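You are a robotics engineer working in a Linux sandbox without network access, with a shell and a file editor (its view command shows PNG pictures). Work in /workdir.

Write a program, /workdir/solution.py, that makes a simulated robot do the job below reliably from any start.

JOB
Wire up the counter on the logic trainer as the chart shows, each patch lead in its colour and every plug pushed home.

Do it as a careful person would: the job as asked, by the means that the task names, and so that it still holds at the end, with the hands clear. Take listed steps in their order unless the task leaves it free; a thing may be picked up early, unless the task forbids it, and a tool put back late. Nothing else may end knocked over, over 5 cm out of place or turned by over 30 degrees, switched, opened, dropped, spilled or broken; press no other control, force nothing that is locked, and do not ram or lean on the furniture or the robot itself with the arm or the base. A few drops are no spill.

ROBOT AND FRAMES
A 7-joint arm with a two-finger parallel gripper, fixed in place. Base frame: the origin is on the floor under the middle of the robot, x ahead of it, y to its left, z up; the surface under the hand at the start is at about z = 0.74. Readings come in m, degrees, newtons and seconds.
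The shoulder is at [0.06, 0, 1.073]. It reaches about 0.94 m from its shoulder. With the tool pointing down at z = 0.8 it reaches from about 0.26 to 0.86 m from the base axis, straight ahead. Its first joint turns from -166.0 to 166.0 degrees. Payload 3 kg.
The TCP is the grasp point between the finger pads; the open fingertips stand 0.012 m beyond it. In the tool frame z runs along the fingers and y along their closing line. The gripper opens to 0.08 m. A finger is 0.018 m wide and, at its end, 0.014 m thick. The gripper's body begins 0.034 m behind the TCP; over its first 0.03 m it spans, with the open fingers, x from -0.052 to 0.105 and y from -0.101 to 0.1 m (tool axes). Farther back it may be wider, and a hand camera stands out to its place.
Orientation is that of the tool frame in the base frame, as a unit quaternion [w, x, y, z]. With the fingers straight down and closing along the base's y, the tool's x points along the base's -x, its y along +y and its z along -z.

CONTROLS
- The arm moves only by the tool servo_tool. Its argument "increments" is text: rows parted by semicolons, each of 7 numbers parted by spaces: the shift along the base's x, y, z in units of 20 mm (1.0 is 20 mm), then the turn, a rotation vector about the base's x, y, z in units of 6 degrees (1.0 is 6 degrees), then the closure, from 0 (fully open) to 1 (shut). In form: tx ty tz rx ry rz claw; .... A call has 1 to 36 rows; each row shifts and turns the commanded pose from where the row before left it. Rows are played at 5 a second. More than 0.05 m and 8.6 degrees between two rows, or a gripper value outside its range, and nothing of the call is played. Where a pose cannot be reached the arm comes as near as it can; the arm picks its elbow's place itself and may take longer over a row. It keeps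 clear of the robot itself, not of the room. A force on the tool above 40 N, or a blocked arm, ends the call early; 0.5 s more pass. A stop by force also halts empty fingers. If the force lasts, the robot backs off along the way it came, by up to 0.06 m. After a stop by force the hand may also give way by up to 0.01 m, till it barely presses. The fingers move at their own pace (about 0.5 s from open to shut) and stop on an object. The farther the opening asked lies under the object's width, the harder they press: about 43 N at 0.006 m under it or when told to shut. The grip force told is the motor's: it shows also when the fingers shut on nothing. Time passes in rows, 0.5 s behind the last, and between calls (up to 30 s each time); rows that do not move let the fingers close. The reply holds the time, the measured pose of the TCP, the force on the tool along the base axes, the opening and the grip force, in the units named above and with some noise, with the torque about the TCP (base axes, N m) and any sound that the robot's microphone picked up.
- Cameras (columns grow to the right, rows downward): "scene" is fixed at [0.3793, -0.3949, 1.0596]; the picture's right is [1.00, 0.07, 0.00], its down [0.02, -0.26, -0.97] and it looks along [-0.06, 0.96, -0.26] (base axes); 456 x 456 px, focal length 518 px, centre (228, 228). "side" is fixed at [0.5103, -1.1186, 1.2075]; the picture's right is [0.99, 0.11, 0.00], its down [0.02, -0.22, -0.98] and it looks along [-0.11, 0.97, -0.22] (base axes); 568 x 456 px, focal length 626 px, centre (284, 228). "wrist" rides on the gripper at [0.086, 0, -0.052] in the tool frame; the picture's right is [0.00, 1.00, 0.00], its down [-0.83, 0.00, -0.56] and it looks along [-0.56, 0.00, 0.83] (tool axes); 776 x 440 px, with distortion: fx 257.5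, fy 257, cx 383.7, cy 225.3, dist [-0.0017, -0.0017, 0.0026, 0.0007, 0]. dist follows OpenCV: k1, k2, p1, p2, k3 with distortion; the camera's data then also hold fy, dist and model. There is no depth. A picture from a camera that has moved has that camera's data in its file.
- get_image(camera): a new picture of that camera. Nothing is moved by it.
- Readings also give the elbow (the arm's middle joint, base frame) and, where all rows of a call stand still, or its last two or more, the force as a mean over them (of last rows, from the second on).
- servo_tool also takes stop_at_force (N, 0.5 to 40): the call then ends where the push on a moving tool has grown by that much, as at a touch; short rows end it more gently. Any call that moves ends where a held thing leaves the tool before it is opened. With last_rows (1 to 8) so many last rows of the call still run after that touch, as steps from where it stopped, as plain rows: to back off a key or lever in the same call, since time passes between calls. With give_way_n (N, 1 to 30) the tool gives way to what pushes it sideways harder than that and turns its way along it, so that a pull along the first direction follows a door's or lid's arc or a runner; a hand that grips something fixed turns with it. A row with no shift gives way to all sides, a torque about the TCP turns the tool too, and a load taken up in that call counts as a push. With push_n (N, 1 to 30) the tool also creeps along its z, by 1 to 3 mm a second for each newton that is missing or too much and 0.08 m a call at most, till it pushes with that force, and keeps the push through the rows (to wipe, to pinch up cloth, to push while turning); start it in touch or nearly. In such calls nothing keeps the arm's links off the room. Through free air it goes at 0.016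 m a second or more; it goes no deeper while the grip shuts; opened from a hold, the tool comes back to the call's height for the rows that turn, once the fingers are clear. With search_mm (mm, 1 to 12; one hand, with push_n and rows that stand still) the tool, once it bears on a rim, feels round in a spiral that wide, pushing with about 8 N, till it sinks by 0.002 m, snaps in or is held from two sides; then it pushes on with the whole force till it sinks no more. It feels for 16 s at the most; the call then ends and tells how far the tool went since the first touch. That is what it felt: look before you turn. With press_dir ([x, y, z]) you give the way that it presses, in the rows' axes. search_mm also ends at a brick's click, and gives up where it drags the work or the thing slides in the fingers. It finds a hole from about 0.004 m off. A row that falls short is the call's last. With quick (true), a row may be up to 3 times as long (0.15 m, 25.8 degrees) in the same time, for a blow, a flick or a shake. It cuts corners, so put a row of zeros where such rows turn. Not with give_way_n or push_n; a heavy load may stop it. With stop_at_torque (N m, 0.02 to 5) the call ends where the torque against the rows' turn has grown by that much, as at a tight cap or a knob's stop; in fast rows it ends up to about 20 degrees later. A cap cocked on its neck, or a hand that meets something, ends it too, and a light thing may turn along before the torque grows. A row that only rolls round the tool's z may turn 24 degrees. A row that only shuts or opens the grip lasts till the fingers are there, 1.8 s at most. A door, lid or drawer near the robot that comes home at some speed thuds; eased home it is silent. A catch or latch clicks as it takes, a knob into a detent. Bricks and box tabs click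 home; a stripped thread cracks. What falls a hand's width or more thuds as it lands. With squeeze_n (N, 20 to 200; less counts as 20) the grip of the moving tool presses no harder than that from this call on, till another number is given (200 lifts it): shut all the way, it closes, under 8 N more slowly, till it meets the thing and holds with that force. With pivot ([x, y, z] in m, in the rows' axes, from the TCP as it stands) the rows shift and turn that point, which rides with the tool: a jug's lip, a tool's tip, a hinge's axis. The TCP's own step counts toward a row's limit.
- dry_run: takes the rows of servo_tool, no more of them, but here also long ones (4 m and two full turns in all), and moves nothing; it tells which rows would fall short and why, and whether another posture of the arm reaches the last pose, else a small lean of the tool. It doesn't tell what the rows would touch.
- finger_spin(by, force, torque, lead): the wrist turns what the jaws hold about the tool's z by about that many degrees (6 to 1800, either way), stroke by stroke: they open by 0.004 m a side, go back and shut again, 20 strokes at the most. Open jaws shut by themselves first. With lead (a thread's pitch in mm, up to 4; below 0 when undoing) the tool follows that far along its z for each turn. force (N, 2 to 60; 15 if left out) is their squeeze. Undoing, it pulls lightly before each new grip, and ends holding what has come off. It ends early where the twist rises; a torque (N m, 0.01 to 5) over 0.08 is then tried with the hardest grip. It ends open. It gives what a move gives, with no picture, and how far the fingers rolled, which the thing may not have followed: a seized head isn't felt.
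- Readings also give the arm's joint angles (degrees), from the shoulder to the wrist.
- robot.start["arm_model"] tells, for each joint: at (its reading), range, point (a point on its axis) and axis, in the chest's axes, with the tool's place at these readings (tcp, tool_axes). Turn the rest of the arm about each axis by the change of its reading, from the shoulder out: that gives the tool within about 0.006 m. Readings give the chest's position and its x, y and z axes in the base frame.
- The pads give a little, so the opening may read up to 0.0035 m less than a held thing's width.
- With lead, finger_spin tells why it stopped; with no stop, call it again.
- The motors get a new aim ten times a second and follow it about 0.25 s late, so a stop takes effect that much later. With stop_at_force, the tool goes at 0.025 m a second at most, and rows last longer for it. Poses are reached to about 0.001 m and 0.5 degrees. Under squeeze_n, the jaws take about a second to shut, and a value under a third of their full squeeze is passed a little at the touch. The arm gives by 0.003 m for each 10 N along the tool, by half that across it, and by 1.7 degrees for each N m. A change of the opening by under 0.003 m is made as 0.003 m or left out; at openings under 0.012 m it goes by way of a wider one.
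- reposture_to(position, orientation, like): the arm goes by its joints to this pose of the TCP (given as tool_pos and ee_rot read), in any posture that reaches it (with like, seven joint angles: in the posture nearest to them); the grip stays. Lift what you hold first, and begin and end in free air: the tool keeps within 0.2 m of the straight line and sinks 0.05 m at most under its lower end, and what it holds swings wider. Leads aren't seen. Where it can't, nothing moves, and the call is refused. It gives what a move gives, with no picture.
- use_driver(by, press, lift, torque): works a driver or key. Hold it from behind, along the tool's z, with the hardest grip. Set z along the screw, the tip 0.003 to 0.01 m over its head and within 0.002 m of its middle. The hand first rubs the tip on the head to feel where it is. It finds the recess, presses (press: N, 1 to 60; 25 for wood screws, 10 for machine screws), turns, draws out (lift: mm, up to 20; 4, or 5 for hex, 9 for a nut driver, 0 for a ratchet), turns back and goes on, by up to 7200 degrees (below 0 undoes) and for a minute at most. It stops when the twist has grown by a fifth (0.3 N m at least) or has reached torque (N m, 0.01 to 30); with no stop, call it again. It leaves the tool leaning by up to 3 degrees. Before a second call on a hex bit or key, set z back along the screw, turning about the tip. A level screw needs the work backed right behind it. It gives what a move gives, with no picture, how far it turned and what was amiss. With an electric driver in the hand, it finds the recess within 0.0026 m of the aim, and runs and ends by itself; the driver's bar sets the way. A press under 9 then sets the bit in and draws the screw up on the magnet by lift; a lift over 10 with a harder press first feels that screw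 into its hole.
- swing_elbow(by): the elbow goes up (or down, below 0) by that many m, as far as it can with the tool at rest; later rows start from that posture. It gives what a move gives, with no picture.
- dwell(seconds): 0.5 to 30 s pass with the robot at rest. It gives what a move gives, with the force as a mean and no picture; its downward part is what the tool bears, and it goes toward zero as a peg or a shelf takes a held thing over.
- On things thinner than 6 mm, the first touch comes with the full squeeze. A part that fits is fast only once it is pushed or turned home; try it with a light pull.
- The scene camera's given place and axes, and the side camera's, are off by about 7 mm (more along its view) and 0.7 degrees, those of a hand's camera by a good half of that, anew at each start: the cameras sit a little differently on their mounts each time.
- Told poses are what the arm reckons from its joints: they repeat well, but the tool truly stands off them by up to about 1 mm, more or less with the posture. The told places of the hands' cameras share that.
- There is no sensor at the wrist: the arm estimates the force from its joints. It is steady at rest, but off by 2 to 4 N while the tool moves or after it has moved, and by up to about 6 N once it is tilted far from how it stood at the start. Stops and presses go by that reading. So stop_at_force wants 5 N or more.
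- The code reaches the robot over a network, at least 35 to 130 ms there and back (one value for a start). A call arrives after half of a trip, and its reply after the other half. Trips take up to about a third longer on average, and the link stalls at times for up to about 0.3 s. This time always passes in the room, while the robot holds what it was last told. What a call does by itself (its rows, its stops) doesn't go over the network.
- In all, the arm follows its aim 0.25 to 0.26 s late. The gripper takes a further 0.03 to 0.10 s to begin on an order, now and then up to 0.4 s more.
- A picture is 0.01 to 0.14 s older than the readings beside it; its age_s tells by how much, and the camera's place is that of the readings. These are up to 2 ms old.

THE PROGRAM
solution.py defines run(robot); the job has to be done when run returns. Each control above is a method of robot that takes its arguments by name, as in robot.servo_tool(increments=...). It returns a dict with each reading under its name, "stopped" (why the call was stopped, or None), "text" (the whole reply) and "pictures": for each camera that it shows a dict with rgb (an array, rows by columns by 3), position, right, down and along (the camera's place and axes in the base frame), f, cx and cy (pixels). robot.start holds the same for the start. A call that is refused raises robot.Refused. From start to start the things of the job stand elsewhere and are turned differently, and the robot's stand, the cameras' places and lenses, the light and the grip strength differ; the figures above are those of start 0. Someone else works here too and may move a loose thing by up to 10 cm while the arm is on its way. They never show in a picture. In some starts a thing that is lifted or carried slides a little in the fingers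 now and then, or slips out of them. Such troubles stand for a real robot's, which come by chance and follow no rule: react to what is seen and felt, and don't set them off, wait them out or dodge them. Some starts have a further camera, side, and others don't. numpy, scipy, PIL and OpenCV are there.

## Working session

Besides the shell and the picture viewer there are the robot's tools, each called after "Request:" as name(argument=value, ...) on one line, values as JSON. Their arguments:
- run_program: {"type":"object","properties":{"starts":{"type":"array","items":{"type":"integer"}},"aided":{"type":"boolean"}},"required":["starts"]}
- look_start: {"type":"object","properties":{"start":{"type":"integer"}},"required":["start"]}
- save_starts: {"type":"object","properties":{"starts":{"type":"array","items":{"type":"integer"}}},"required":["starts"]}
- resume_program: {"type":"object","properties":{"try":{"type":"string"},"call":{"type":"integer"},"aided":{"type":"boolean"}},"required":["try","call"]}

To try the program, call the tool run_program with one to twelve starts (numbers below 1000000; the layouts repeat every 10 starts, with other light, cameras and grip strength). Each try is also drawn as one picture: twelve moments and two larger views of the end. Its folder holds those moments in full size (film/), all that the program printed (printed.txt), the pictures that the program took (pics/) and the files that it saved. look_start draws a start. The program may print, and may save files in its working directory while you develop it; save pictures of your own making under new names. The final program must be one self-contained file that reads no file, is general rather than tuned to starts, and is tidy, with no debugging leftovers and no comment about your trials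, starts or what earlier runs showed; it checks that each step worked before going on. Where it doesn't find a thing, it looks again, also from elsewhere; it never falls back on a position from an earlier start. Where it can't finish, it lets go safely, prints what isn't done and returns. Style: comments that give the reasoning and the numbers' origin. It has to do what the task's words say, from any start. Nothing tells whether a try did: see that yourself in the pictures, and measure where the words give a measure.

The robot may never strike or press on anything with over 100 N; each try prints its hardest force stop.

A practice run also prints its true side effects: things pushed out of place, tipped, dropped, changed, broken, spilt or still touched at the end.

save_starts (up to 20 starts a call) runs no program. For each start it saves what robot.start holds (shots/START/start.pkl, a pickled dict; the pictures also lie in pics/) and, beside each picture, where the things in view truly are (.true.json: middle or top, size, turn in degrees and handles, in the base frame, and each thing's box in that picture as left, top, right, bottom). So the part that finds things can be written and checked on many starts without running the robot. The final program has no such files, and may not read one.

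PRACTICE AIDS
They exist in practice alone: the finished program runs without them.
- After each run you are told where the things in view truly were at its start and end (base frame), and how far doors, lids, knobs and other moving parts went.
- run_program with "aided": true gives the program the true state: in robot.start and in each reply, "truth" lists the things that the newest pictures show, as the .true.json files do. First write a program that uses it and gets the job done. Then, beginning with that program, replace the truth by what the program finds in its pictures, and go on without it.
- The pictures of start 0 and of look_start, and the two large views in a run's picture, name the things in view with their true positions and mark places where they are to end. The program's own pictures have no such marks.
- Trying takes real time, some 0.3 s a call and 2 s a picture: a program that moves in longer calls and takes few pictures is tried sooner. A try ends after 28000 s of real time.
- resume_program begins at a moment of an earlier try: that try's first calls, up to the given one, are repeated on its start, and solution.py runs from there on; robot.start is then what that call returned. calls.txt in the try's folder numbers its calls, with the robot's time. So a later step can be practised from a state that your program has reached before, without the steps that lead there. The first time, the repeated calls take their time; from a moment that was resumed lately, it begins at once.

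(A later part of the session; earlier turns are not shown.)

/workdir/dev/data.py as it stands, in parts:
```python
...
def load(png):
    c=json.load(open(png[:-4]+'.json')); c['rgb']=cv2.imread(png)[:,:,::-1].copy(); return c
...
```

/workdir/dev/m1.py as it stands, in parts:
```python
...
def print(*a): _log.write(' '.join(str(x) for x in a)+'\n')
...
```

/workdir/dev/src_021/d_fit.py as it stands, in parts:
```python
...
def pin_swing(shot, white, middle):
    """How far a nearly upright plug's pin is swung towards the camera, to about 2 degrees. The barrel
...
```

```bash
cd /workdir; cat dev/t39.py; cat dev/t40.py; cat dev/t36.py; cat dev/t34.py; cat dev/harness.py; cat dev/x4.py; cat dev/f.sh; ls; ls runs 2>/dev/null | tail
```

```text
from lib import *
# collect upright shots with truth
out=[]
for run in sorted(glob.glob('/workdir/runs/01[6-8]_*')+glob.glob('/workdir/runs/02[01]_*')):
    try: P=dataset(run)
    except Exception: continue
    white=white_of(P); Pn={p['n']:p for p in P}
    L=open(run+'/log.txt').read().split('\n'); n=0; cur=None
    for i,l in enumerate(L):
        m=re.match(r'\s+(\d+) (serv|repo)',l)
        if m: n=int(m.group(1))
        if run.endswith('021_start58') and n>200: break
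        if l.startswith('   flat'):
            m=re.search(r'c (\[.*?\]) tilt (\d+)',L[i+1]); cur=None
            if m and int(m.group(2))<40 and np.linalg.norm(eval(m.group(1)))<35 and n+1 in Pn:
                cur=dict(run=run[-11:],n=n+1,middle=np.array(eval(re.search(r'\[.*?\]',l).group(0))),c=np.array(eval(m.group(1))),tilt=int(m.group(2)),white=white,shots=[Pn[n+1]],hover=None); out.append(cur)
        elif cur and l.startswith('## upright') and n+1 in Pn and Pn[n+1] is not cur['shots'][-1]: cur['shots'].append(Pn[n+1])
        elif cur and l.startswith('## hover') and cur['hover'] is None and n+1 in Pn: cur['hover']=Pn[n+1]
for o in out:
    def S(p):
        v=view(p); v.rgb=v.rgb.copy(); v.picture=None; return v,p['place'],p['axes']
    o['shots']=[S(p) for p in o['shots']]; o['hover']=o['hover'] and S(o['hover'])
pickle.dump(out,open('/tmp/t39.pkl','wb')); print(len(out))
from lib import *
D=pickle.load(open('/tmp/t39.pkl','rb'))
def new(shots,white,middle,root=(1.0,2.2),thr=0.5,add=0.3):
    lengths,asides=np.arange(1,14,0.25),np.arange(-4.5,4.6,0.5)
    alike=0;power=0
    for view,place,axes in shots:
        rim=place+axes@(middle+[BARREL,0,FRONT]); ray=unit(rim-view.place)
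        onward=unit(axes[:,2]-ray*(ray@axes[:,2]))
        strip=view.sample(np.log(cv2.GaussianBlur(view.rgb.astype(np.float32),(0,0),0.7)+6),rim+lengths[:,None,None]*onward+np.outer(asides,axes[:,1]))
        grey=strip.mean(2)
        ridge=grey-cv2.GaussianBlur(grey,(11,1),sigmaX=2.5,borderType=cv2.BORDER_REFLECT)
        ridge=ridge*(np.abs(asides)<=3)
        t=ridge[(lengths>=root[0])&(lengths<=root[1])].mean(0)
        fit=ridge@t/(t@t)
        noise=np.mean((ridge-np.outer(np.clip(fit,0,1),t))**2)+1e-5
        alike=alike+(t@t)/noise*(np.clip(fit,0,1)-thr)
    shown=lengths[np.cumsum(alike).argmax()]
    swings=np.arange(-25,26); angles=np.arccos(ray@axes[:,2])+np.radians(swings)
    return np.interp(shown+add,(TIP-FRONT-1.8)*np.sin(angles)+1.8-BARREL*np.cos(angles),swings)
def report(name,f):
    e=np.array([f(d) for d in D]); t=np.array([d['tilt'] for d in D]); small=t<=2
    err=np.where(small,e,np.abs(e)-t)
    print(name,'bias %.1f'%np.median(e[small]),'mad %.1f'%np.median(np.abs(e[small]-np.median(e[small]))),'n>4',(np.abs(err)>4).sum(),'n>7',(np.abs(err)>7).sum(),'of',len(e)); return e,err
if __name__=='__main__':
    e0,_=report('old',lambda d:pin_swing(d['shots'][0],d['white'],d['middle']))
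    for thr in (.35,.5):
        e1,r1=report('new1',lambda d:new(d['shots'][:1],d['white'],d['middle'],thr=thr,add=1))
        e2,r2=report('newall',lambda d:new(d['shots'],d['white'],d['middle'],thr=thr,add=1))
        e3,r3=report('new+hover',lambda d:new(d['shots'][:1]+([d['hover']] if d['hover'] else []),d['white'],d['middle'],thr=thr,add=1))
    for d,a,b,c,x,r in zip(D,e0,e1,e2,e3,r1):
        if abs(r)>5 or d['tilt']>6: print(d['run'],d['n'],d['tilt'],np.round([a,b,c,x]),len(d['shots']))
import re,glob,sys
rows=[]
for run in sorted(sum([glob.glob('/workdir/runs/%s_*'%a) for a in sys.argv[1:]],[])):
    L=open(run+'/log.txt').read().split('\n'); n=0
    for i,l in enumerate(L):
        m=re.match(r'\s+(\d+) (serv|repo)',l)
        if m: n=int(m.group(1))
        if run.endswith('021_start58') and n>200: break
        if l.startswith('## ====='): cur=l.split()[2:4]
        if l.startswith('   seen'): seen=l
        if l.startswith('## before c'): bef=re.search(r'c (\[.*?\]) tilt (\d+)',l).groups()
        if l.startswith('   swing'):
            m=re.search(r'c (\[.*?\]) tilt (\d+)',L[i-1]); s1=float(l.split()[1])
            s2=[float(x.split()[2]) for x in L[i+1:i+4] if x.startswith('## swing')]
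            if m and int(m.group(2))<40:
                rows.append((run[-2:],n,cur,eval(m.group(1)),int(m.group(2)),s1,s2,re.search(r'\[.*?\]',L[i-2]).group(0),bef))
print(len(rows))
for r in rows:
    if r[4]>4 or (r[6] and abs(r[6][0])>4) or r[3][2]>22.5: print(*r)
print('second views',sum(bool(r[6]) for r in rows))
import numpy as np
print('z pct',np.percentile([r[3][2] for r in rows],[0,5,25,50,75,95,100]))
from lib import *
import collections
R=collections.defaultdict(list)
runs=sorted(glob.glob('/workdir/runs/018_*')+glob.glob('/workdir/runs/02[01]_*')+glob.glob('/workdir/runs/02[4-9]_*')+glob.glob('/workdir/runs/03*'))
for run in runs:
    L=open(run+'/log.txt').read().split('\n'); cur=None; n=0; rec={}
    for l in L:
        m=re.match(r'\s+(\d+) (serv|repo)',l)
        if m: n=int(m.group(1))
        if run.endswith('021_start58') and n>200: break
        if l.startswith('## ====='):
            _,_,c,s,k=l.split(); key=c+('_aside' if s=='aside' else ''); r=rec.setdefault(key,dict(run=run,tr=[],hand=None,second=None,hov=None,pl=None,laid=None)); k=int(k); r['first']=r.get('first',s); isfirst=(s==r['first'])
        if l.startswith('   plugs') and rec and l.split()[1]==c:
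            pl=eval(l.split(None,2)[2]); 
            if len([p for p in pl if p[0]>.6])>=2 and isfirst: r['pl']=pl
            if not isfirst and r['second'] is None and pl: r['second']=(pl[0][1][:2],pl[0][2],pl[0][0])
        if l.startswith('## grasp') and isfirst and r['hand'] is None and r['pl']:
            g=np.array(eval(l[9:l.index(']')+1])); pl=sorted(r['pl'][:2],key=lambda p:np.linalg.norm(g-np.array(p[1])+10*level(p[2])))
            r['hand']='L' if np.cross(level(pl[0][2]),np.array(pl[1][1])-pl[0][1])[2]<0 else 'R'; r['gap']=round(np.linalg.norm(np.array(pl[1][1])-pl[0][1]))
        if l.startswith('## hover') and not isfirst and r['hov'] is None: r['hov']=n+1
        if l.startswith('## TROUBLE') or l.startswith('## hooked'): r['tr'].append(' '.join(l.split()[-3:]) if 'TROU' in l else 'hook')
    for k,r in rec.items(): R[k].append(r)
pickle.dump(dict(R),open('t34.pkl','wb'))
for k in sys.argv[1:]:
    print('==',k)
    for r in sorted(R[k],key=lambda r:str(r['hand'])): print(r['run'][-2:],r['hand'],r.get('gap'),r['second'],r['tr'][:2] or '')

import glob, json, re, os
def _load(png):
    c=json.load(open(png[:-4]+'.json')); c['rgb']=cv2.imread(png)[:,:,::-1].copy(); return c
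def revive(robot, runs):
    """Job rebuilt from the first of the earlier runs whose tool pose matches the resumed moment."""
    global find_trainer
    start=robot.dwell(seconds=0.5); start['pictures']=robot.get_image(camera='wrist')['pictures']
    robot=Spy(robot); robot.start=start; robot.truth=start.get('truth',[])
    for run,call in runs:
        run='/workdir/runs/'+run
        L=open(run+'/log.txt').read().split('\n')
        v=[float(x) for x in re.findall(r'-?\d+\.?\d*',[l for l in L if l.startswith('## frame')][0])]
        fr,m=Frame(v[:3],v[3]),np.array(v[4:10])/10
        P=pickle.load(open(run+'/pics.pkl','rb'))
        last=[p for p in P if p['n']<=call][-1]; now=Frame(*last['frame'])
        ln=[l for l in L if re.match(r'\s+\d+ (serv|repo)',l) and int(l.split()[0])<=call][-1]
        pl=np.array(eval(re.search(r'\[.*?\]',ln).group(0)))
        if np.linalg.norm(now.to_base(pl)-np.array(robot.start['tool_pos'])*1000)<4: break
    else: raise Exception('no run matches')
    fs=[f for f in sorted(glob.glob(run+'/pics/*.png'),key=lambda f:int(f.split('/')[-1].split('_')[0])) if not f.split('/')[-1].startswith('000')]
    def ft(arm):
        k=[p['tag'][1] for p in P].index('find'); arm.frame=fr; return m,[_load(f) for f in fs[k-5:k]]
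    find_trainer=ft
    job=Job(robot); job.arm.frame=now
    job.arm.opening=0 if job.arm.width<13 else job.arm.width
    log('## revived',run,call)
    return job
def run(robot):
    job=revive(robot,[('021_start57',103),('021_start58',183)]); arm=job.arm; b=job.bench
    s='Q4' if arm.place[1]>-40 else 'Q8'; c='green' if s=='Q4' else 'blue'
    axes=arm.axes; floor=arm.place[2]-8
    aim=at_height(arm.place-7*level(-120),floor)
    def look(t):
        arm.move(aim+14*UP,axes,60,rest=1); job.tag(c,t); b.look(); log('##',t)
    look('start')
    for way,far in ((150,12),(150,22),(150,35)) if s=='Q4' else ((60,12),(30,22),(30,35)):
        w=level(way)
        arm.follow([(aim-2*w+4*UP,axes),(aim-2*w+1.2*UP,axes),(aim+far*w+1.2*UP,axes)],25,rest=1)
        job.tag(c,f'out{far}'); b.look()
        arm.move(arm.place-4*w+10*UP,axes,40)
        look(f'back{far}')
        robot.dwell(seconds=5); look(f'wait{far}')
    # lift and come in from behind
    back=-level(-120)
    arm.move(aim+120*UP,axes,80); arm.move(aim+120*UP+45*back,axes,80); arm.move(aim+14*UP+45*back,axes,80,rest=1)
    job.tag(c,'behind'); b.look()
    look('frombehind')
#!/bin/bash
# f.sh run pattern offset count [occurrence]
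n=$(grep -n "$2" /workdir/runs/$1/log.txt | sed -n "${5:-1}p" | cut -d: -f1); sed -n "$((n+$3)),+$4p" /workdir/runs/$1/log.txt | sed -e 's/ q \[[^]]*\]//' -e "s/{'stopped': .stopped in row \([0-9]*\).*/STOP\1/" -e "s/, 'press_dir': \[0, 0, -1\]//" -e 's/ [0-9]*s / /' -e 's/ serv [0-9.]*//' -e '/track/d' | cut -c1-180
__pycache__
build.sh
dev
pics
runs
shots
solution.py
src
start0
view
021_start55
021_start56
021_start57
021_start58
021_start59
021_start60
021_start61
021_start62
022_start57
023_start58
```

```bash
cd /workdir; for r in runs/018_* runs/020_* runs/021_*; do echo $r $(grep -c '## lost' $r/log.txt) $(grep -c '## trainer slid' $r/log.txt) $(grep -c TROUBLE $r/log.txt) $(grep -c '## hooked' $r/log.txt); done; dev/f.sh 021_start56 'does not go home' -32 62
```

```text
runs/018_start40 0 4 2 0
runs/018_start41 0 1 13 0
runs/018_start42 2 0 0 0
runs/018_start43 2 5 20 0
runs/018_start44 0 5 35 0
runs/018_start45 1 14 20 0
runs/020_start46 0 0 1 0
runs/020_start47 0 0 0 0
runs/020_start48 0 2 2 0
runs/020_start49 0 0 0 0
runs/020_start53 0 0 6 0
runs/020_start54 0 0 0 0
runs/021_start55 0 0 2 0
runs/021_start56 0 0 55 0
runs/021_start57 0 0 2 0
runs/021_start58 453 3 207 2
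runs/021_start59 0 0 3 0
runs/021_start60 0 5 0 2
runs/021_start61 0 1 0 0
runs/021_start62 0 4 25 0
   touch [-8.1, 0.3, 18.3] side -45 ring [0.1, -0.1, 0.0]
  389 [96.9, -59.9, 53.8] -45 9 F [-0.7, -1.2, 0.1] w 11.0  
  390 [97.0, -60.4, 42.8] -45 9 F [-0.9, -1.2, 0.6] w 11.0 {'stop_at_force': 7} STOP9
   felt (0, 0) depth 0.0 hand [0.7, -0.9, 0.0]
  391 [98.3, -61.9, 48.2] -45 10 F [-1.2, -0.2, 0.5] w 11.0  
  392 [97.6, -62.1, 41.8] -45 10 F [-0.7, 0.4, 0.8] w 11.0 {'stop_at_force': 7} STOP7
   felt (2.5, 0) depth 0.8 hand [2.3, -0.1, 1.0]
  393 [94.3, -59.1, 47.8] -45 10 F [-0.3, -0.7, 0.7] w 11.0  
  394 [94.0, -58.8, 42.8] -45 10 F [-0.4, -0.2, 0.3] w 11.0 {'stop_at_force': 7} STOP7
   felt (-2.5, 0) depth -0.4 hand [-2.6, 0.2, 0.0]
  395 [99.6, -63.4, 48.3] -45 10 F [-2.7, 1.8, -1.3] w 11.0  
  396 [98.7, -62.9, 40.4] -45 10 F [-2.7, 0.3, 1.3] w 11.0 {'stop_at_force': 7} STOP8
   felt (5, 0) depth 1.8 hand [3.5, -0.3, 2.4]
  397 [97.8, -62.6, 39.3] -45 9 F [-2.9, -1.1, 12.3] w 11.0 {'push_n': 12, 'give_way_n': 2} 
   pushed 12 0  depth 2.9 F [-3.3, 2.7, -12.0]
  398 [98.0, -62.6, 39.8] -45 9 F [-2.6, 2.5, 2.3] w 11.0  
  399 [92.9, -58.1, 47.4] -45 9 F [-0.4, -0.0, -0.1] w 11.0  
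  400 [93.2, -58.1, 42.9] -45 9 F [-0.7, -0.4, 0.7] w 11.0 {'stop_at_force': 7} STOP6
   felt (-5, 0) depth -0.9 hand [-3.7, 0.2, -0.1]
  401 [94.1, -62.7, 47.7] -45 10 F [-1.7, -1.0, 0.3] w 11.0  
  402 [94.4, -62.0, 42.6] -45 10 F [0.1, -1.3, 0.5] w 11.0 {'stop_at_force': 7} STOP7
   felt (0, 2.5) depth -0.8 hand [-0.1, 2.1, 0.2]
  403 [97.4, -59.0, 47.6] -45 10 F [-0.2, -0.9, 0.0] w 11.0  
  404 [97.4, -58.7, 42.6] -45 10 F [0.1, -0.3, 1.8] w 11.0 {'stop_at_force': 7} STOP7
   felt (0, -2.5) depth -1.0 hand [-0.3, -2.4, 0.2]
## in  c [-3.0, -0.9, 19.6] tilt 16 | [([93, -53, 24], -79, 83), ([-13, 13, 10], 0, 90)]
  406 [97.4, -58.8, 42.6] -45 10 F [-0.2, 0.0, 1.0] w 11.0  
  407 [97.4, -58.8, 43.7] -45 10 F [0.1, 0.3, 0.2] w 11.0  
   sprang 0.67 [0.1, 0.3, 0.2]
  408 [97.3, -59.3, 73.3] -45 10 F [0.4, -1.3, -0.5] w 11.0  
  409 [97.2, -59.4, 115.4] -45 10 F [-0.9, -0.7, -0.6] w 11.0  
## TROUBLE yellow 2 it does not go home
  410 [-133.8, -10.3, 160.8] -169 0 F [-1.2, -1.5, 0.5] w 11.0  
  411 [-214.7, -25.9, 115.2] -169 0 F [-0.2, 0.1, 0.2] w 11.0  
  412 [-215.7, -26.0, 34.6] -169 30 F [-0.1, -1.1, 1.5] w 11.0  
  413 [-215.0, -26.6, 6.6] -169 30 F [-0.6, -1.2, 1.9] w 11.0 {'stop_at_force': 6} STOP10
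  414 [-215.0, -26.6, 6.6] -169 30 F [-0.6, -1.4, 2.1] w 25.8  
  415 [-214.7, -27.3, 148.4] -169 30 F [-0.4, -1.6, 0.8] w 25.8 {'stop_at_force': 9} 
## put c [-140.9, -12.4, 120.9] tilt 66 | [([-152, -27, -27], -110, 11), ([-14, 12, 10], 0, 90)]
## ===== yellow 2 2
  417 repo 784.1 [-270.6, -41.7, 165.6] -90 0 F [0.1, -1.3, 0.3] w 25.8  
  419 [-159.4, -12.2, 164.3] -90 0 F [-1.0, 0.0, 0.6] w 25.8  
  421 [-215.6, -76.6, 150.4] -90 0 F [-1.1, -1.0, -0.1] w 25.8  
   plugs yellow [(0.77, [-154, -28, -25], 74, 4), (0.5, [-155, -66, -13], 173, 48), (0.39, [-154, -64, -18], -173, -16)]
## TROUBLE yellow the plug lies too near to something
  423 [-215.6, -76.6, 150.1] -90 0 F [-1.5, -0.8, 0.1] w 25.8  
  424 repo 791.2 [-208.5, -42.9, 164.6] -90 0 F [-0.5, -1.1, -0.1] w 25.8  
  426 [-98.6, -14.4, 165.2] -90 0 F [-1.2, -1.1, 0.9] w 25.8  
  428 [-153.2, -77.9, 149.6] -90 0 F [-0.0, -1.0, -0.3] w 25.8  
   plugs yellow [(0.8, [-153, -28, -25], 73, 2), (0.48, [-154, -65, -14], 176, 45), (0.45, [-10, 19, 5], -128, -3)]
## TROUBLE yellow the plug lies too near to something
  430 [-153.6, -78.1, 149.5] -90 0 F [-0.2, -0.9, -0.3] w 25.8  
  431 repo 800.4 [-13.8, 12.0, 150.5] 0 0 F [-1.2, -1.0, 0.0] w 25.8  
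  432 [-13.7, 11.9, 84.2] 0 0 F [-0.4, 0.7, 0.4] w 18.0  
  434 [-13.0, 12.8, 28.6] 0 0 F [-0.1, -0.9, 1.6] w 17.7 {'stop_at_force': 8} 
## unplug pull Q2 0 [-13.0, 12.8, 28.6]
  435 [-13.0, 12.9, 28.7] 0 0 F [-0.1, -0.2, 2.8] w 11.0 {'squeeze_n': 200} 
  436 [-12.8, 12.4, 46.1] -1 1 F [-1.0, -1.7, 0.6] w 11.0 {'give_way_n': 3} {'heard': 'pop'}
## pulled [0.2, -0.5, 17.4] [-1.0, -1.7, 0.6] pop
  437 [-12.9, 12.3, 76.8] -1 1 F [-1.2, -1.1, -0.1] w 11.0  
  438 [-12.5, 12.2, 256.1] -1 1 F [-0.2, -0.1, -0.4] w 11.0 {'stop_at_force': 7} 
```

```bash
cd /workdir; grep -n -B3 -A3 '## lost' runs/018_start42/log.txt | cut -c1-170; python3 dev/t36.py 018 020 021 | cut -c1-200; cat dev/lib.py
```

```text
307-   pushed 24 0  depth 9.1 F [2.7, 1.1, -22.7]
308-  263 serv 460.6 [-14.1, 43.5, 27.8] -60 0 F [1.1, -4.4, 27.9] w 10.9 q [67, 37, -9, 109, 9, 34, -18] 1167s {'push_n': 29, 'give_way_n': 3, 'press_dir': [0, 0, -1]} {
309-   pushed 29 0 snap depth 16.3 F [4.2, 1.2, -27.9]
310:## lost 0.42
311-## in snap c [-2.4, 0.4, 17.4] tilt 2 | [([-181, 28, -22], -146, 26), ([-15, 45, 11], -71, 89)]
312-  265 serv 462.0 [-13.8, 42.9, 27.7] -60 0 F [-3.2, 4.1, 7.9] w 10.9 q [66, 37, -9, 109, 9, 35, -18] 1175s  
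313-  266 serv 463.4 [-13.8, 42.9, 27.6] -60 0 F [-1.7, -1.8, 4.1] w 17.8 q [66, 37, -9, 109, 9, 35, -18] 1180s  
314:## lost 0.41
315-## open c [-3.1, 0.3, 17.1] tilt 0 | [([-181, 28, -22], -146, 26), ([-15, 45, 11], 0, 90)]
316-  268 serv 465.1 [-13.9, 40.4, 54.9] -60 0 F [-0.5, -1.7, 0.4] w 17.8 q [67, 34, -9, 110, 8, 38, -17] 1188s  
317-   rise [-0.5, -1.7, 0.4]
142
46 50 ['green', '4'] [-3.7, 1.0, 20.5] 1 -5.05 [-5.05] [-4.7, -0.2, 21.7] ('[10.2, 0.4, 8.5]', '90')
46 185 ['blue', 'Q8'] [-1.4, 0.9, 17.3] 5 2.87 [] [-0.2, 0.7, 18.0] ('[9.1, 0.5, 9.7]', '72')
46 264 ['red', 'Q1'] [-3.0, 1.3, 21.7] 8 6.66 [6.66] [-2.6, 0.4, 21.6] ('[9.7, 1.2, 8.7]', '92')
46 629 ['black', 'OUT'] [-0.9, 1.3, 14.4] 7 2.99 [] [-0.2, 0.4, 15.3] ('[8.8, 0.8, 7.7]', '84')
48 466 ['red', '1'] [3.1, -1.2, 10.8] 9 -9.82 [-9.82] [2.9, -0.6, 10.2] ('[11.5, -1.9, 7.0]', '51')
48 643 ['white', 'SLOW'] [-3.1, -1.7, 19.4] 3 -4.04 [-4.04] [-2.5, -0.9, 18.8] ('[10.2, -1.3, 11.2]', '73')
53 50 ['green', '4'] [-5.5, 0.2, 19.9] 0 25.0 [25.0] [-5.1, 0.6, 20.6] ('[8.6, 0.2, 8.5]', '90')
53 56 ['green', '4'] [-5.3, 0.7, 19.9] 1 25.0 [25.0] [-5.4, 0.7, 20.6] ('[8.6, 0.2, 8.5]', '90')
53 98 ['green', 'Q4'] [-6.2, 1.1, 19.7] 0 25.0 [25.0] [-6.3, 0.6, 21.2] ('[7.1, 0.2, 11.7]', '80')
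53 104 ['green', 'Q4'] [-6.8, 0.3, 19.8] 0 25.0 [25.0] [-6.0, 0.6, 20.9] ('[7.1, 0.2, 11.7]', '80')
53 428 ['red', 'Q1'] [-6.3, 1.2, 18.5] 16 -17.27 [-17.27] [-5.5, -0.0, 16.5] ('[9.5, 1.3, 6.1]', '90')
54 90 ['green', 'Q4'] [-4.8, 0.1, 19.7] 1 -5.05 [-5.05] [-7.0, 0.4, 22.4] ('[8.6, 0.2, 11.6]', '73')
55 570 ['black', 'CLEAR'] [-6.4, 0.2, 25.5] 1 -0.39 [] [-7.0, 0.4, 24.9] ('[7.2, 0.7, 13.8]', '86')
56 372 ['yellow', '2'] [-3.5, 0.5, 19.2] 0 14.54 [14.54] [-5.4, 0.6, 20.7] ('[8.7, 0.9, 11.5]', '72')
56 378 ['yellow', '2'] [-3.2, 1.2, 19.0] 1 12.08 [9.69] [-5.4, 0.6, 20.7] ('[8.7, 0.9, 11.5]', '72')
56 823 ['white', 'SLOW'] [-5.3, 0.0, 26.3] 3 -4.42 [0.0] [-7.0, 0.3, 27.1] ('[8.8, 0.2, 14.9]', '85')
57 50 ['green', '4'] [-2.6, -0.6, 14.6] 6 2.16 [] [-0.7, 0.3, 15.4] ('[7.8, -0.4, 6.4]', '90')
57 453 ['yellow', 'Q2'] [-6.8, 0.7, 18.6] 12 -12.59 [-12.59] [-3.6, -0.0, 15.7] ('[8.9, 0.7, 5.9]', '90')
57 544 ['white', 'CLK'] [-4.9, 0.9, 18.1] 8 -10.83 [-8.74] [-2.6, -0.0, 16.8] ('[9.2, -0.1, 5.7]', '90')
60 89 ['green', 'Q4'] [-1.9, -0.5, 14.2] 1 -8.12 [-4.96] [-2.8, -0.5, 23.2] ('[7.1, -0.0, 8.0]', '72')
60 387 ['yellow', '2'] [-5.0, 0.1, 21.2] 6 4.09 [4.09] [-4.2, -0.5, 22.4] ('[6.2, -0.1, 13.1]', '73')
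61 89 ['green', 'Q4'] [-1.9, 0.3, 18.6] 6 11.39 [4.36] [-1.1, 0.4, 18.6] ('[8.2, 0.1, 10.4]', '72')
61 173 ['blue', 'Q8'] [54.1, -68.1, 64.6] 0 -0.85 [] [-0.5, 0.6, 15.9] ('[78.4, -67.2, 58.1]', '1')
61 327 ['yellow', 'Q2'] [-5.0, 0.7, 19.4] 6 -8.84 [-7.79] [-4.0, 0.1, 17.9] ('[10.2, 1.1, 7.7]', '90')
62 378 ['yellow', '2'] [0.1, -1.2, 25.6] 1 -14.23 [-14.23] [-1.6, -0.3, 24.5] ('[15.4, -0.3, 9.9]', '105')
62 1122 ['black', 'OUT'] [1.1, -1.4, 23.4] 0 0.57 [] [0.3, -0.6, 22.6] ('[12.2, -1.0, 16.5]', '65')
62 1274 ['yellow', 'Q2'] [-1.1, -0.6, 23.8] 0 0.53 [] [-0.0, -0.8, 22.8] ('[12.1, -1.1, 11.1]', '90')
second views 38
z pct [10.8   14.815 18.1   19.45  20.275 22.39  64.6  ]
import sys,os,time; sys.path.insert(0,'/workdir/dev')
from data import *
for f in sorted(glob.glob('/workdir/src/[c-w]_*.py')): exec(compile(open(f).read(),f,'exec'))
def white_of(P):
    v=view(P[0]); return np.median(v.sample(v.rgb,grid(np.zeros(3),20,4.0)).reshape(-1,3),0)
```

```bash
cd /workdir/dev; cat > t41.py <<'E'
from t40 import *
D2=[d for d in D if d['hover']]
for d in D2:
    a=pin_swing(d['shots'][0],d['white'],d['middle']); h=pin_swing(d['hover'],d['white'],d['middle'])
    d['a'],d['h']=a,h
t=np.array([d['tilt'] for d in D2]); a=np.array([d['a'] for d in D2]); h=np.array([d['h'] for d in D2])
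s=t<=2
print(len(D2),'lane',np.percentile(a[s],[0,2,10,50,90,98,100]).round(1),'hover',np.percentile(h[s],[0,2,10,50,90,98,100]).round(1))
for d in D2:
    if abs(d['a'])>4 or d['tilt']>5: print(d['run'],d['n'],d['tilt'],round(d['a'],1),round(d['h'],1))
E
ls /tmp/t39.pkl || python3 t39.py; python3 t41.py
```

```text
/tmp/t39.pkl
332 lane [-16.1 -10.8  -6.   -1.4   8.8  25.   25. ] hover [-22.5 -16.2  -4.   25.   25.   25.   25. ]
017_start30 50 1 -7.8 25.0
017_start30 84 0 -7.1 25.0
017_start30 261 0 -6.3 25.0
017_start30 284 1 -7.5 25.0
017_start30 318 16 -18.3 25.0
017_start30 360 0 -6.2 25.0
017_start30 399 0 -6.3 25.0
017_start30 443 0 -6.6 25.0
017_start30 482 6 -11.4 25.0
017_start30 519 0 -7.5 25.0
017_start30 558 0 -5.6 25.0
017_start31 50 0 17.6 25.0
017_start31 455 3 -6.1 25.0
017_start31 478 17 -17.3 25.0
017_start31 539 1 16.3 25.0
017_start31 562 1 -4.4 25.0
017_start31 666 0 -5.2 25.0
017_start32 87 1 25.0 25.0
017_start32 122 1 25.0 -1.1
017_start32 536 2 -4.3 25.0
017_start32 550 0 25.0 25.0
017_start33 50 1 20.2 25.0
017_start33 85 1 25.0 25.0
017_start33 281 1 25.0 25.0
017_start34 52 0 -11.2 25.0
017_start34 75 1 -6.0 25.0
017_start35 389 13 -15.3 25.0
017_start35 412 12 -14.2 25.0
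017_start35 509 4 -7.0 25.0
017_start35 532 4 25.0 25.0
017_start35 555 6 8.1 25.0
017_start36 50 0 -5.5 25.0
017_start36 107 0 -6.3 -2.0
017_start36 268 1 -4.6 25.0
017_start36 303 1 -6.1 -0.7
017_start36 342 0 -4.1 25.0
017_start37 61 1 -10.3 25.0
017_start37 96 0 25.0 25.0
017_start37 221 0 -4.8 25.0
017_start37 375 5 -7.4 25.0
017_start37 398 4 -6.3 25.0
017_start37 421 9 -12.0 25.0
017_start37 494 7 -8.5 25.0
017_start37 517 7 -11.9 25.0
017_start37 558 6 -9.7 25.0
017_start38 85 3 -8.2 25.0
017_start39 54 1 -12.1 25.0
017_start39 88 0 -15.4 25.0
017_start39 102 0 -13.5 25.0
017_start39 424 5 -8.0 -12.2
017_start39 438 6 -7.0 25.0
017_start39 452 5 -7.0 25.0
017_start39 530 7 12.0 25.0
018_start40 404 1 25.0 25.0
018_start41 92 1 -5.8 -2.6
018_start41 180 0 -4.3 -1.0
018_start41 251 18 25.0 25.0
018_start41 315 1 -5.3 25.0
018_start41 400 10 -12.7 25.0
018_start41 542 7 -9.6 25.0
018_start41 592 1 -9.6 25.0
018_start41 682 0 -6.6 25.0
018_start41 739 2 -10.6 -5.3
018_start41 823 2 -6.2 25.0
018_start42 51 1 25.0 25.0
018_start42 92 1 12.1 25.0
018_start42 470 5 -6.4 25.0
018_start43 51 0 20.8 25.0
018_start43 92 0 20.9 -2.8
018_start44 91 6 4.9 25.0
018_start44 714 6 -8.2 25.0
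018_start45 92 0 13.1 25.0
018_start45 445 0 16.9 -15.4
018_start45 500 0 15.8 25.0
018_start45 844 15 12.4 -6.6
018_start45 902 3 7.2 -11.0
020_start46 51 1 -6.0 25.0
020_start46 98 0 -7.5 -2.2
020_start46 265 8 5.6 25.0
020_start46 457 1 -4.3 25.0
020_start46 630 7 2.0 -0.3
020_start47 91 1 -16.1 -2.3
020_start47 381 0 13.3 25.0
020_start48 91 0 -4.4 -1.1
020_start48 467 9 -8.9 25.0
020_start48 557 1 11.7 25.0
020_start48 644 3 -4.1 25.0
020_start53 57 1 25.0 25.0
020_start53 105 0 25.0 -2.2
020_start53 429 16 -17.3 25.0
020_start53 644 0 8.7 25.0
020_start54 51 0 -5.1 25.0
020_start54 91 1 -8.1 25.0
020_start54 343 0 -5.6 25.0
020_start54 385 1 -4.1 -4.1
020_start54 431 1 -4.7 25.0
020_start54 472 1 -4.8 -2.6
021_start56 379 1 8.9 -4.4
021_start56 824 3 -6.1 -7.2
021_start57 51 6 5.3 25.0
021_start57 95 0 -5.5 -5.5
021_start57 454 12 -11.8 25.0
021_start57 545 8 -9.0 25.0
021_start59 51 0 -9.0 25.0
021_start59 93 0 -9.5 -9.5
021_start59 179 0 -4.2 -2.0
021_start59 298 3 -5.2 25.0
021_start59 426 0 -4.3 25.0
021_start60 90 1 -9.2 25.0
021_start60 388 6 2.9 1.8
021_start61 51 1 -6.7 25.0
021_start61 90 6 11.4 3.2
021_start61 328 6 -8.8 25.0
021_start61 504 2 -4.3 25.0
021_start62 51 0 25.0 -21.6
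021_start62 92 1 25.0 -0.9
021_start62 379 1 -13.4 -15.4
021_start62 571 0 25.0 25.0
021_start62 822 0 -6.9 -20.5
021_start62 863 0 25.0 -2.6
021_start62 965 0 25.0 25.0
021_start62 1358 0 20.5 25.0
021_start62 1466 0 22.2 -9.0
```

```bash
cd /workdir/dev; cat > t42.py <<'E'
from t40 import *
rows=[]
for d in D:
    a=[pin_swing(s,d['white'],d['middle']) for s in d['shots']]
    if max(a)<-7 or (d['tilt']>7): rows.append((round(d['middle'][2],1),d['run'],d['n'],d['tilt'],np.round(a,1).tolist(),d['c'].tolist()))
for r in sorted(rows): print(*r)
E
python3 t42.py
```

```text
10.2 020_start48 467 9 [-8.9, -8.9] [3.1, -1.2, 10.8]
15.0 017_start39 424 5 [-8.0] [1.3, -0.0, 15.4]
15.3 017_start39 452 5 [-7.0] [1.6, 0.2, 15.2]
15.7 021_start57 454 12 [-11.8, -10.8] [-6.8, 0.7, 18.6]
15.8 018_start41 542 7 [-9.6] [-2.7, -0.5, 16.5]
16.0 017_start31 478 17 [-17.3] [-6.0, -0.5, 19.6]
16.3 017_start34 505 23 [25.0] [-4.8, -0.9, 19.9]
16.5 020_start53 429 16 [-17.3, -16.3] [-6.3, 1.2, 18.5]
16.8 021_start57 545 8 [-9.0, -6.9] [-4.9, 0.9, 18.1]
17.1 017_start35 476 19 [-17.6] [-4.3, -0.5, 18.3]
17.7 017_start39 553 13 [-16.7] [-3.6, -0.4, 18.8]
17.7 018_start41 251 18 [25.0] [-6.1, -1.1, 20.3]
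17.8 017_start37 421 9 [-12.0] [-3.6, -0.9, 19.5]
17.9 021_start61 328 6 [-8.8, -7.8] [-5.0, 0.7, 19.4]
18.1 017_start35 509 4 [-7.0] [0.5, -1.0, 18.0]
18.1 017_start37 375 5 [-7.4] [-2.8, -1.5, 19.5]
18.3 017_start37 494 7 [-8.5] [-3.1, -1.1, 20.0]
18.5 017_start35 412 12 [-14.2] [-3.3, -1.1, 20.0]
18.8 017_start35 389 13 [-15.3] [-3.7, -0.3, 20.7]
18.8 017_start38 85 3 [-8.2] [-2.8, 0.1, 19.1]
18.8 018_start41 400 10 [-12.7] [-3.1, -0.5, 20.0]
19.5 018_start45 844 15 [12.4] [-3.4, -1.0, 20.6]
19.6 021_start56 873 8 [-12.6] [-5.8, 0.2, 20.9]
19.9 017_start30 318 16 [-18.3] [-7.7, -0.0, 23.2]
20.1 017_start30 519 0 [-7.5] [-3.2, 0.3, 19.3]
20.3 017_start30 482 6 [-11.4] [-1.6, 0.4, 20.9]
20.5 017_start30 332 17 [13.0] [-7.3, 0.1, 23.1]
20.9 017_start37 517 7 [-11.9] [-2.8, -1.0, 20.0]
21.1 017_start37 558 6 [-9.7] [-2.6, -1.6, 22.5]
21.3 017_start34 52 0 [-11.2] [-2.8, -0.0, 19.9]
21.3 018_start41 739 2 [-10.6] [-2.3, -0.2, 21.1]
21.6 020_start46 265 8 [5.6, 5.6] [-3.0, 1.3, 21.7]
21.8 018_start41 592 1 [-9.6] [-3.0, -0.6, 20.9]
22.0 017_start37 61 1 [-10.3] [-1.8, -1.3, 21.0]
22.2 017_start30 284 1 [-7.5] [-2.9, 0.0, 20.9]
22.4 020_start54 91 1 [-8.1, -13.4] [-4.8, 0.1, 19.7]
22.5 017_start30 50 1 [-7.8] [-0.5, 0.5, 20.5]
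22.6 017_start30 84 0 [-7.1] [-2.1, 0.2, 20.4]
23.5 017_start39 54 1 [-12.1] [-1.8, 0.7, 19.8]
24.1 018_start44 145 9 [25.0] [-8.5, -1.5, 24.1]
24.5 021_start62 379 1 [-13.4, -13.4] [0.1, -1.2, 25.6]
25.8 018_start44 714 6 [-8.2] [-5.9, -1.4, 25.5]
26.9 017_start39 88 0 [-15.4] [-2.2, 0.2, 19.7]
26.9 017_start39 102 0 [-13.5] [-2.2, 0.5, 19.5]
```

```bash
cd /workdir/dev; python3 t34.py green blue red yellow white black 2>&1 | grep -E '==| L ' | cut -c1-120; grep -h '## frame' ../runs/02[01]_*/log.txt | sed 's/mount.*edges//' | cut -c1-150
```

```text
== green
40 L 35 ([-64, -186], -102, 0.77) 
41 L 34 ([-64, -170], -106, 0.67) 
42 L 36 ([-66, -173], -107, 0.73) 
43 L 35 ([-72, -163], -115, 0.72) 
48 L 36 ([-85, -172], -113, 0.89) 
54 L 35 ([-81, -185], -110, 0.84) 
55 L 35 ([-55, -194], -97, 0.85) 
56 L 36 ([-77, -185], -108, 0.89) 
59 L 36 ([-63, -172], -104, 0.9) 
61 L 36 ([-80, -182], -109, 0.88) 
62 L 36 ([-66, -181], -104, 0.88) 
== blue
40 L 36 ([-87, -166], -103, 0.97) 
41 L 36 ([-82, -186], -92, 0.97) 
42 L 36 ([-90, -175], -92, 0.94) 
44 L 36 ([-49, -193], -92, 0.99) 
46 L 36 ([-75, -202], -91, 0.98) 
47 L 36 ([-107, -178], 174, 0.99) 
48 L 36 ([-72, -191], -87, 0.99) 
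53 L 37 ([28, -61], 74, 0.5) ['plug is found', 'plug is found']
56 L 36 ([-78, -199], -92, 0.99) 
57 L 38 ([46, -253], -76, 0.37) ['plug is found', 'plug is found']
58 L 36 ([-102, -185], -130, 0.97) 
59 L 36 ([-96, -179], -100, 0.98) 
60 L 36 ([-99, -175], -102, 0.97) 
62 L 36 ([-95, -187], -100, 0.98) 
== red
40 L 36 ([-189, 21], -136, 0.98) 
42 L 36 ([-181, 28], -135, 0.96) 
44 L 36 ([-192, 14], -134, 0.99) 
45 L 28 ([-189, 14], -130, 0.95) 
46 L 35 ([-192, 16], -133, 0.98) ['not go home']
47 L 35 ([-213, -52], -131, 0.99) 
53 L 36 ([-164, -49], -113, 0.95) ['near to something', 'near to something']
54 L 36 ([-210, -24], -129, 0.97) 
56 L 36 ([-205, -25], -127, 0.98) 
57 L 36 ([-216, -52], -133, 0.99) 
59 L 227 ([-191, -18], -127, 0.98) ['near to something', 'near to something']
60 L 36 ([-202, -25], -129, 0.96) 
62 L 36 ([-213, -34], -132, 0.98) 
== yellow
40 L 35 ([-185, 7], -143, 0.63) ['as it seemed']
44 L 35 ([-195, 34], -150, 0.74) 
45 L 36 ([-186, 15], -145, 0.63) ['not go home']
46 L 35 ([-215, -38], -139, 0.9) 
47 L 50 ([-220, -44], -139, 0.88) 
53 L 36 ([-202, -80], -169, 0.89) 
54 L 36 ([-205, -31], -117, 0.84) 
55 L 35 ([-179, -34], -120, 0.73) 
56 L 35 ([-191, -36], -128, 0.88) ['not go home', 'near to something']
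59 L 36 ([-195, -9], -134, 0.86) 
60 L 35 ([-207, -47], -133, 0.85) ['hook', 'hook']
61 L 36 ([-188, -46], -124, 0.85) 
62 L 36 ([-179, -11], -170, 0.75) ['not go home', 'missed the barrel']
== white
41 L 37 ([-203, 17], -122, 0.96) ['between the fingers']
43 L 36 ([-203, 12], -123, 0.94) 
44 L 36 ([-199, 27], -129, 0.86) 
47 L 36 ([-227, -52], -118, 0.98) 
53 L 43 ([-241, -42], -126, 0.96) 
54 L 36 ([-239, -31], -126, 0.95) 
56 L 36 ([-237, -68], -122, 0.99) 
57 L 37 ([-214, -31], -114, 0.96) 
59 L 36 ([-188, -10], -104, 0.98) ['as it seemed']
61 L 32 ([-179, -8], -98, 0.97) 
== black
60 L 199 ([-233, -28], 178, 0.73) 
## frame [411.4, 548.9, 774.3] -51.38  [[103.0, 148.0, 274.0], [284.0, 582.0, 416.0], [243.0, 211.0, 78.0]]
## frame [331.0, 514.1, 773.8] -42.03  [[128.0, 113.0, 270.0], [300.0, 600.0, 458.0], [239.0, 255.0, 98.0]]
## frame [286.2, 556.0, 773.8] -47.44  [[123.0, 148.0, 285.0], [290.0, 590.0, 434.0], [251.0, 238.0, 95.0]]
## frame [310.5, 578.2, 773.5] -42.77  [[128.0, 150.0, 289.0], [291.0, 591.0, 447.0], [222.0, 234.0, 78.0]]
## frame [578.6, 301.3, 773.3] -83.08  [[152.0, 128.0, 290.0], [280.0, 578.0, 446.0], [211.0, 247.0, 80.0]]
## frame [243.8, 608.9, 774.4] -44.97  [[124.0, 131.0, 277.0], [272.0, 572.0, 422.0], [253.0, 253.0, 103.0]]
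## frame [410.3, 549.2, 774.8] -51.25  [[104.0, 148.0, 275.0], [284.0, 582.0, 416.0], [243.0, 210.0, 77.0]]
## frame [331.7, 513.5, 772.8] -42.06  [[127.0, 113.0, 270.0], [301.0, 601.0, 458.0], [239.0, 255.0, 97.0]]
## frame [287.3, 555.2, 773.5] -47.43  [[122.0, 148.0, 285.0], [290.0, 590.0, 433.0], [251.0, 239.0, 95.0]]
## frame [376.0, 513.0, 773.5] -50.19  [[140.0, 139.0, 289.0], [284.0, 583.0, 420.0], [241.0, 216.0, 79.0]]
## frame [358.6, 469.5, 773.7] -44.81  [[135.0, 115.0, 275.0], [302.0, 602.0, 452.0], [234.0, 234.0, 84.0]]
## frame [347.4, 609.6, 774.4] -54.33  [[128.0, 170.0, 298.0], [295.0, 591.0, 419.0], [250.0, 201.0, 78.0]]
## frame [370.9, 493.9, 775.1] -50.19  [[136.0, 185.0, 308.0], [292.0, 591.0, 428.0], [225.0, 202.0, 64.0]]
```

```bash
cd /workdir; awk '/## ===== blue 8 0/,/## ===== blue Q8 1/' runs/021_start57/log.txt | grep -v track | grep -E '^##|plugs|reach' | cut -c1-170 | head -40;  awk '/## ===== blue 8 0/,/## ===== blue Q8 1/' runs/020_start53/log.txt | grep -v track | grep -E '^##|plugs|reach' | cut -c1-170 | head -20; grep -A12 '## ===== blue 8 0' runs/021_start57/log.txt | cut -c1-200 | tail -8
```

```text
## ===== blue 8 0
   plugs blue [(0.96, [68, -157, -28], -163, 1), (0.94, [56, -122, -27], -167, -1), (0.52, [66, -164, -12], 155, 65)]
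   plugs blue [(1.01, [68, -158, -28], -162, 0), (1.0, [55, -122, -27], -167, -1), (0.42, [62, -159, -12], -141, 68)]
## grasp [77.3, -155.0, -20.5] 4.59 -142.0 0.0 25 -10 crowd 0
## table not seen
## hang not seen
## laid not seen
## before not seen
## upright not seen
## hover not seen
## in snap not seen
## up not seen
## ===== blue Q8 1
## ===== blue 8 0
   plugs blue [(0.98, [-1, -166, -29], 161, -1), (0.96, [10, -133, -27], 162, -2)]
   plugs blue [(1.01, [-1, -167, -29], 162, 2), (1.0, [10, -132, -28], 161, 1)]
## grasp [8.4, -169.8, -20.5] 2.0 162.0 0.0 24 -10 crowd 0
## table c [25.1, 34.5, 82.9] tilt 90 | [([10, -133, -28], 162, 0)]
  140 serv 263.1 [8.3, -170.1, 161.9] 161 0 F [-0.6, -2.9, 0.1] w 10.9 q [164, 24, -91, 140, 35, 46, 109] 761s  {'out of reach, approached as far as the arm can': "row 6 
  141 serv 263.9 [7.9, -169.4, 162.0] 166 0 F [-0.2, -1.8, 0.3] w 10.9 q [164, 26, -90, 140, 37, 47, 103] 764s  {'out of reach, approached as far as the arm can': "row 1 
## hang not seen
  143 serv 264.7 [6.4, -168.8, 161.8] 170 0 F [0.4, -2.6, -0.9] w 10.9 q [164, 25, -90, 140, 36, 46, 100] 768s  {'out of reach, approached as far as the arm can': "row 1 
## laid not seen
## before not seen
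## upright not seen
## hover not seen
## in snap not seen
## up c [-115.6, 160.7, 243.2] tilt 16 | [([66, -250, -93], -49, 74)]
## ===== blue Q8 1
  126 repo 254.5 [50.2, -118.4, 111.0] -143 0 F [0.3, -1.2, 0.7] w 18.0 q [60, 4, 0, 146, 0, 30, 64] 775s  
  128 serv 255.9 [89.2, -146.4, 54.0] -143 0 F [-0.6, -0.2, 0.6] w 25.2 q [62, 9, -6, 152, 2, 18, 59] 778s  
   plugs blue [(1.01, [68, -158, -28], -162, 0), (1.0, [55, -122, -27], -167, -1), (0.42, [62, -159, -12], -141, 68)]
## grasp [77.3, -155.0, -20.5] 4.59 -142.0 0.0 25 -10 crowd 0
## table not seen
  130 serv 259.3 [76.7, -154.5, -6.6] -142 0 F [-0.4, -0.3, 0.7] w 25.2 q [60, 20, -2, 151, 6, 8, 56] 786s  
  131 serv 260.5 [78.0, -154.9, -20.4] -142 0 F [-0.7, -0.7, 1.2] w 25.2 q [60, 23, -2, 150, 6, 6, 56] 790s {'stop_at_force': 8} 
  132 serv 261.9 [77.8, -155.4, -20.4] -142 0 F [-1.7, -0.8, 0.0] w 11.0 q [60, 23, -2, 150, 6, 6, 56] 797s {'squeeze_n': 20} 
```

```bash
cd /workdir/dev; cat sc.py; cat full.py; python3 - <<'E'
import pickle
for r in ('021_start57','021_start56','021_start59'):
    P=pickle.load(open(f'/workdir/runs/{r}/pics.pkl','rb'))
    print(r,[(p['n'],p['tag'][1],p['cam'][0]) for p in P if p['tag'][0]=='blue'][:22])
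E
```

```text
import sys; sys.path.insert(0,'/workdir/dev')
from lib import *
# sc.py cols run:n,n  : scene pictures cropped round the trainer (wrist pictures scaled)
cols=int(sys.argv[1]); tiles=[]; W,H=520,400
for a in sys.argv[2:]:
    run,ns=a.split(':'); P={p['n']:p for p in dataset('/workdir/runs/'+run)}
    for n in map(int,ns.split(',')):
        p=P[n]; v=view(p); im=v.rgb[:,:,::-1].copy()
        if p['cam']=='scene':
            c=v.project(np.array([-40,-40,50.])); im=cv2.getRectSubPix(im,(W//2,H//2),(float(c[0]),float(c[1]))); im=cv2.resize(im,(W,H),interpolation=cv2.INTER_CUBIC)
        else: im=im[:H,384-W//2:384+W//2].copy()
        cv2.putText(im,f"{run[-2:]} {n} {p['tag']} {np.round(p['place']).astype(int).tolist()}",(3,14),0,.45,(0,255,255),1); tiles.append(im)
while len(tiles)%cols: tiles.append(tiles[0]*0)
cv2.imwrite('/workdir/view/out.png',np.vstack([np.hstack(tiles[i:i+cols]) for i in range(0,len(tiles),cols)]))
import sys; sys.path.insert(0,'/workdir/dev')
from lib import *
cols,sc=int(sys.argv[1]),float(sys.argv[2]); tiles=[]
for a in sys.argv[3:]:
    run,ns=a.split(':'); P={p['n']:p for p in dataset('/workdir/runs/'+run)}
    for n in map(int,ns.split(',')):
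        p=P[n]; v=view(p); im=np.clip(v.rgb[:,:,::-1]*1.4,0,255).astype(np.uint8)
        im=cv2.resize(im,None,fx=sc,fy=sc,interpolation=cv2.INTER_AREA if sc<1 else cv2.INTER_CUBIC)
        cv2.putText(im,f"{run[-2:]} {n} {p['tag']} {np.round(p['place']).astype(int).tolist()} {side_and_tilt(p['axes'])[0]:.0f}",(3,14),0,.45,(0,255,255),1); tiles.append(im)
h=max(i.shape[0] for i in tiles); w=max(i.shape[1] for i in tiles)
tiles=[cv2.copyMakeBorder(i,0,h-i.shape[0],0,w-i.shape[1],0) for i in tiles]
while len(tiles)%cols: tiles.append(np.zeros((h,w,3),np.uint8))
cv2.imwrite('/workdir/view/out.png',np.vstack([np.hstack(tiles[i:i+cols]) for i in range(0,len(tiles),cols)]))
021_start57 [(121, 'find', 'w'), (123, 'find', 'w'), (125, 'find', 'w'), (127, 'near', 'w'), (129, 'near', 'w'), (136, 'hang', 's'), (138, 'laid', 's'), (140, 'before', 'w'), (147, 'upright', 'w'), (149, 'hover', 'w'), (153, 'touch', 'w'), (158, 'in', 'w'), (163, 'up', 's'), (166, 'find', 'w'), (168, 'find', 'w'), (170, 'find', 'w'), (172, 'find', 'w'), (174, 'find', 'w'), (176, 'find', 'w'), (178, 'find', 'w'), (180, 'find', 'w'), (182, 'find', 'w')]
021_start56 [(114, 'find', 'w'), (116, 'find', 'w'), (118, 'find', 'w'), (120, 'near', 'w'), (122, 'near', 'w'), (129, 'hang', 's'), (132, 'laid', 's'), (134, 'before', 'w'), (141, 'upright', 'w'), (143, 'hover', 'w'), (147, 'touch', 'w'), (151, 'in', 'w'), (156, 'up', 's'), (158, 'find', 'w'), (160, 'find', 'w'), (162, 'find', 'w'), (164, 'near', 'w'), (166, 'near', 'w'), (172, 'before', 'w'), (179, 'upright', 'w'), (182, 'hover', 'w'), (186, 'touch', 'w')]
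021_start59 [(114, 'find', 'w'), (116, 'find', 'w'), (118, 'find', 'w'), (120, 'near', 'w'), (122, 'near', 'w'), (129, 'hang', 's'), (131, 'laid', 's'), (133, 'before', 'w'), (140, 'upright', 'w'), (142, 'hover', 'w'), (146, 'touch', 'w'), (151, 'in', 'w'), (156, 'up', 's'), (158, 'find', 'w'), (160, 'find', 'w'), (162, 'find', 'w'), (164, 'near', 'w'), (166, 'near', 'w'), (172, 'before', 'w'), (179, 'upright', 'w'), (182, 'hover', 'w'), (186, 'touch', 'w')]
```

```bash
cd /workdir/dev; python3 sc.py 3 021_start57:136,138,163 021_start56:129,132,156
```

```text
(no output)
```

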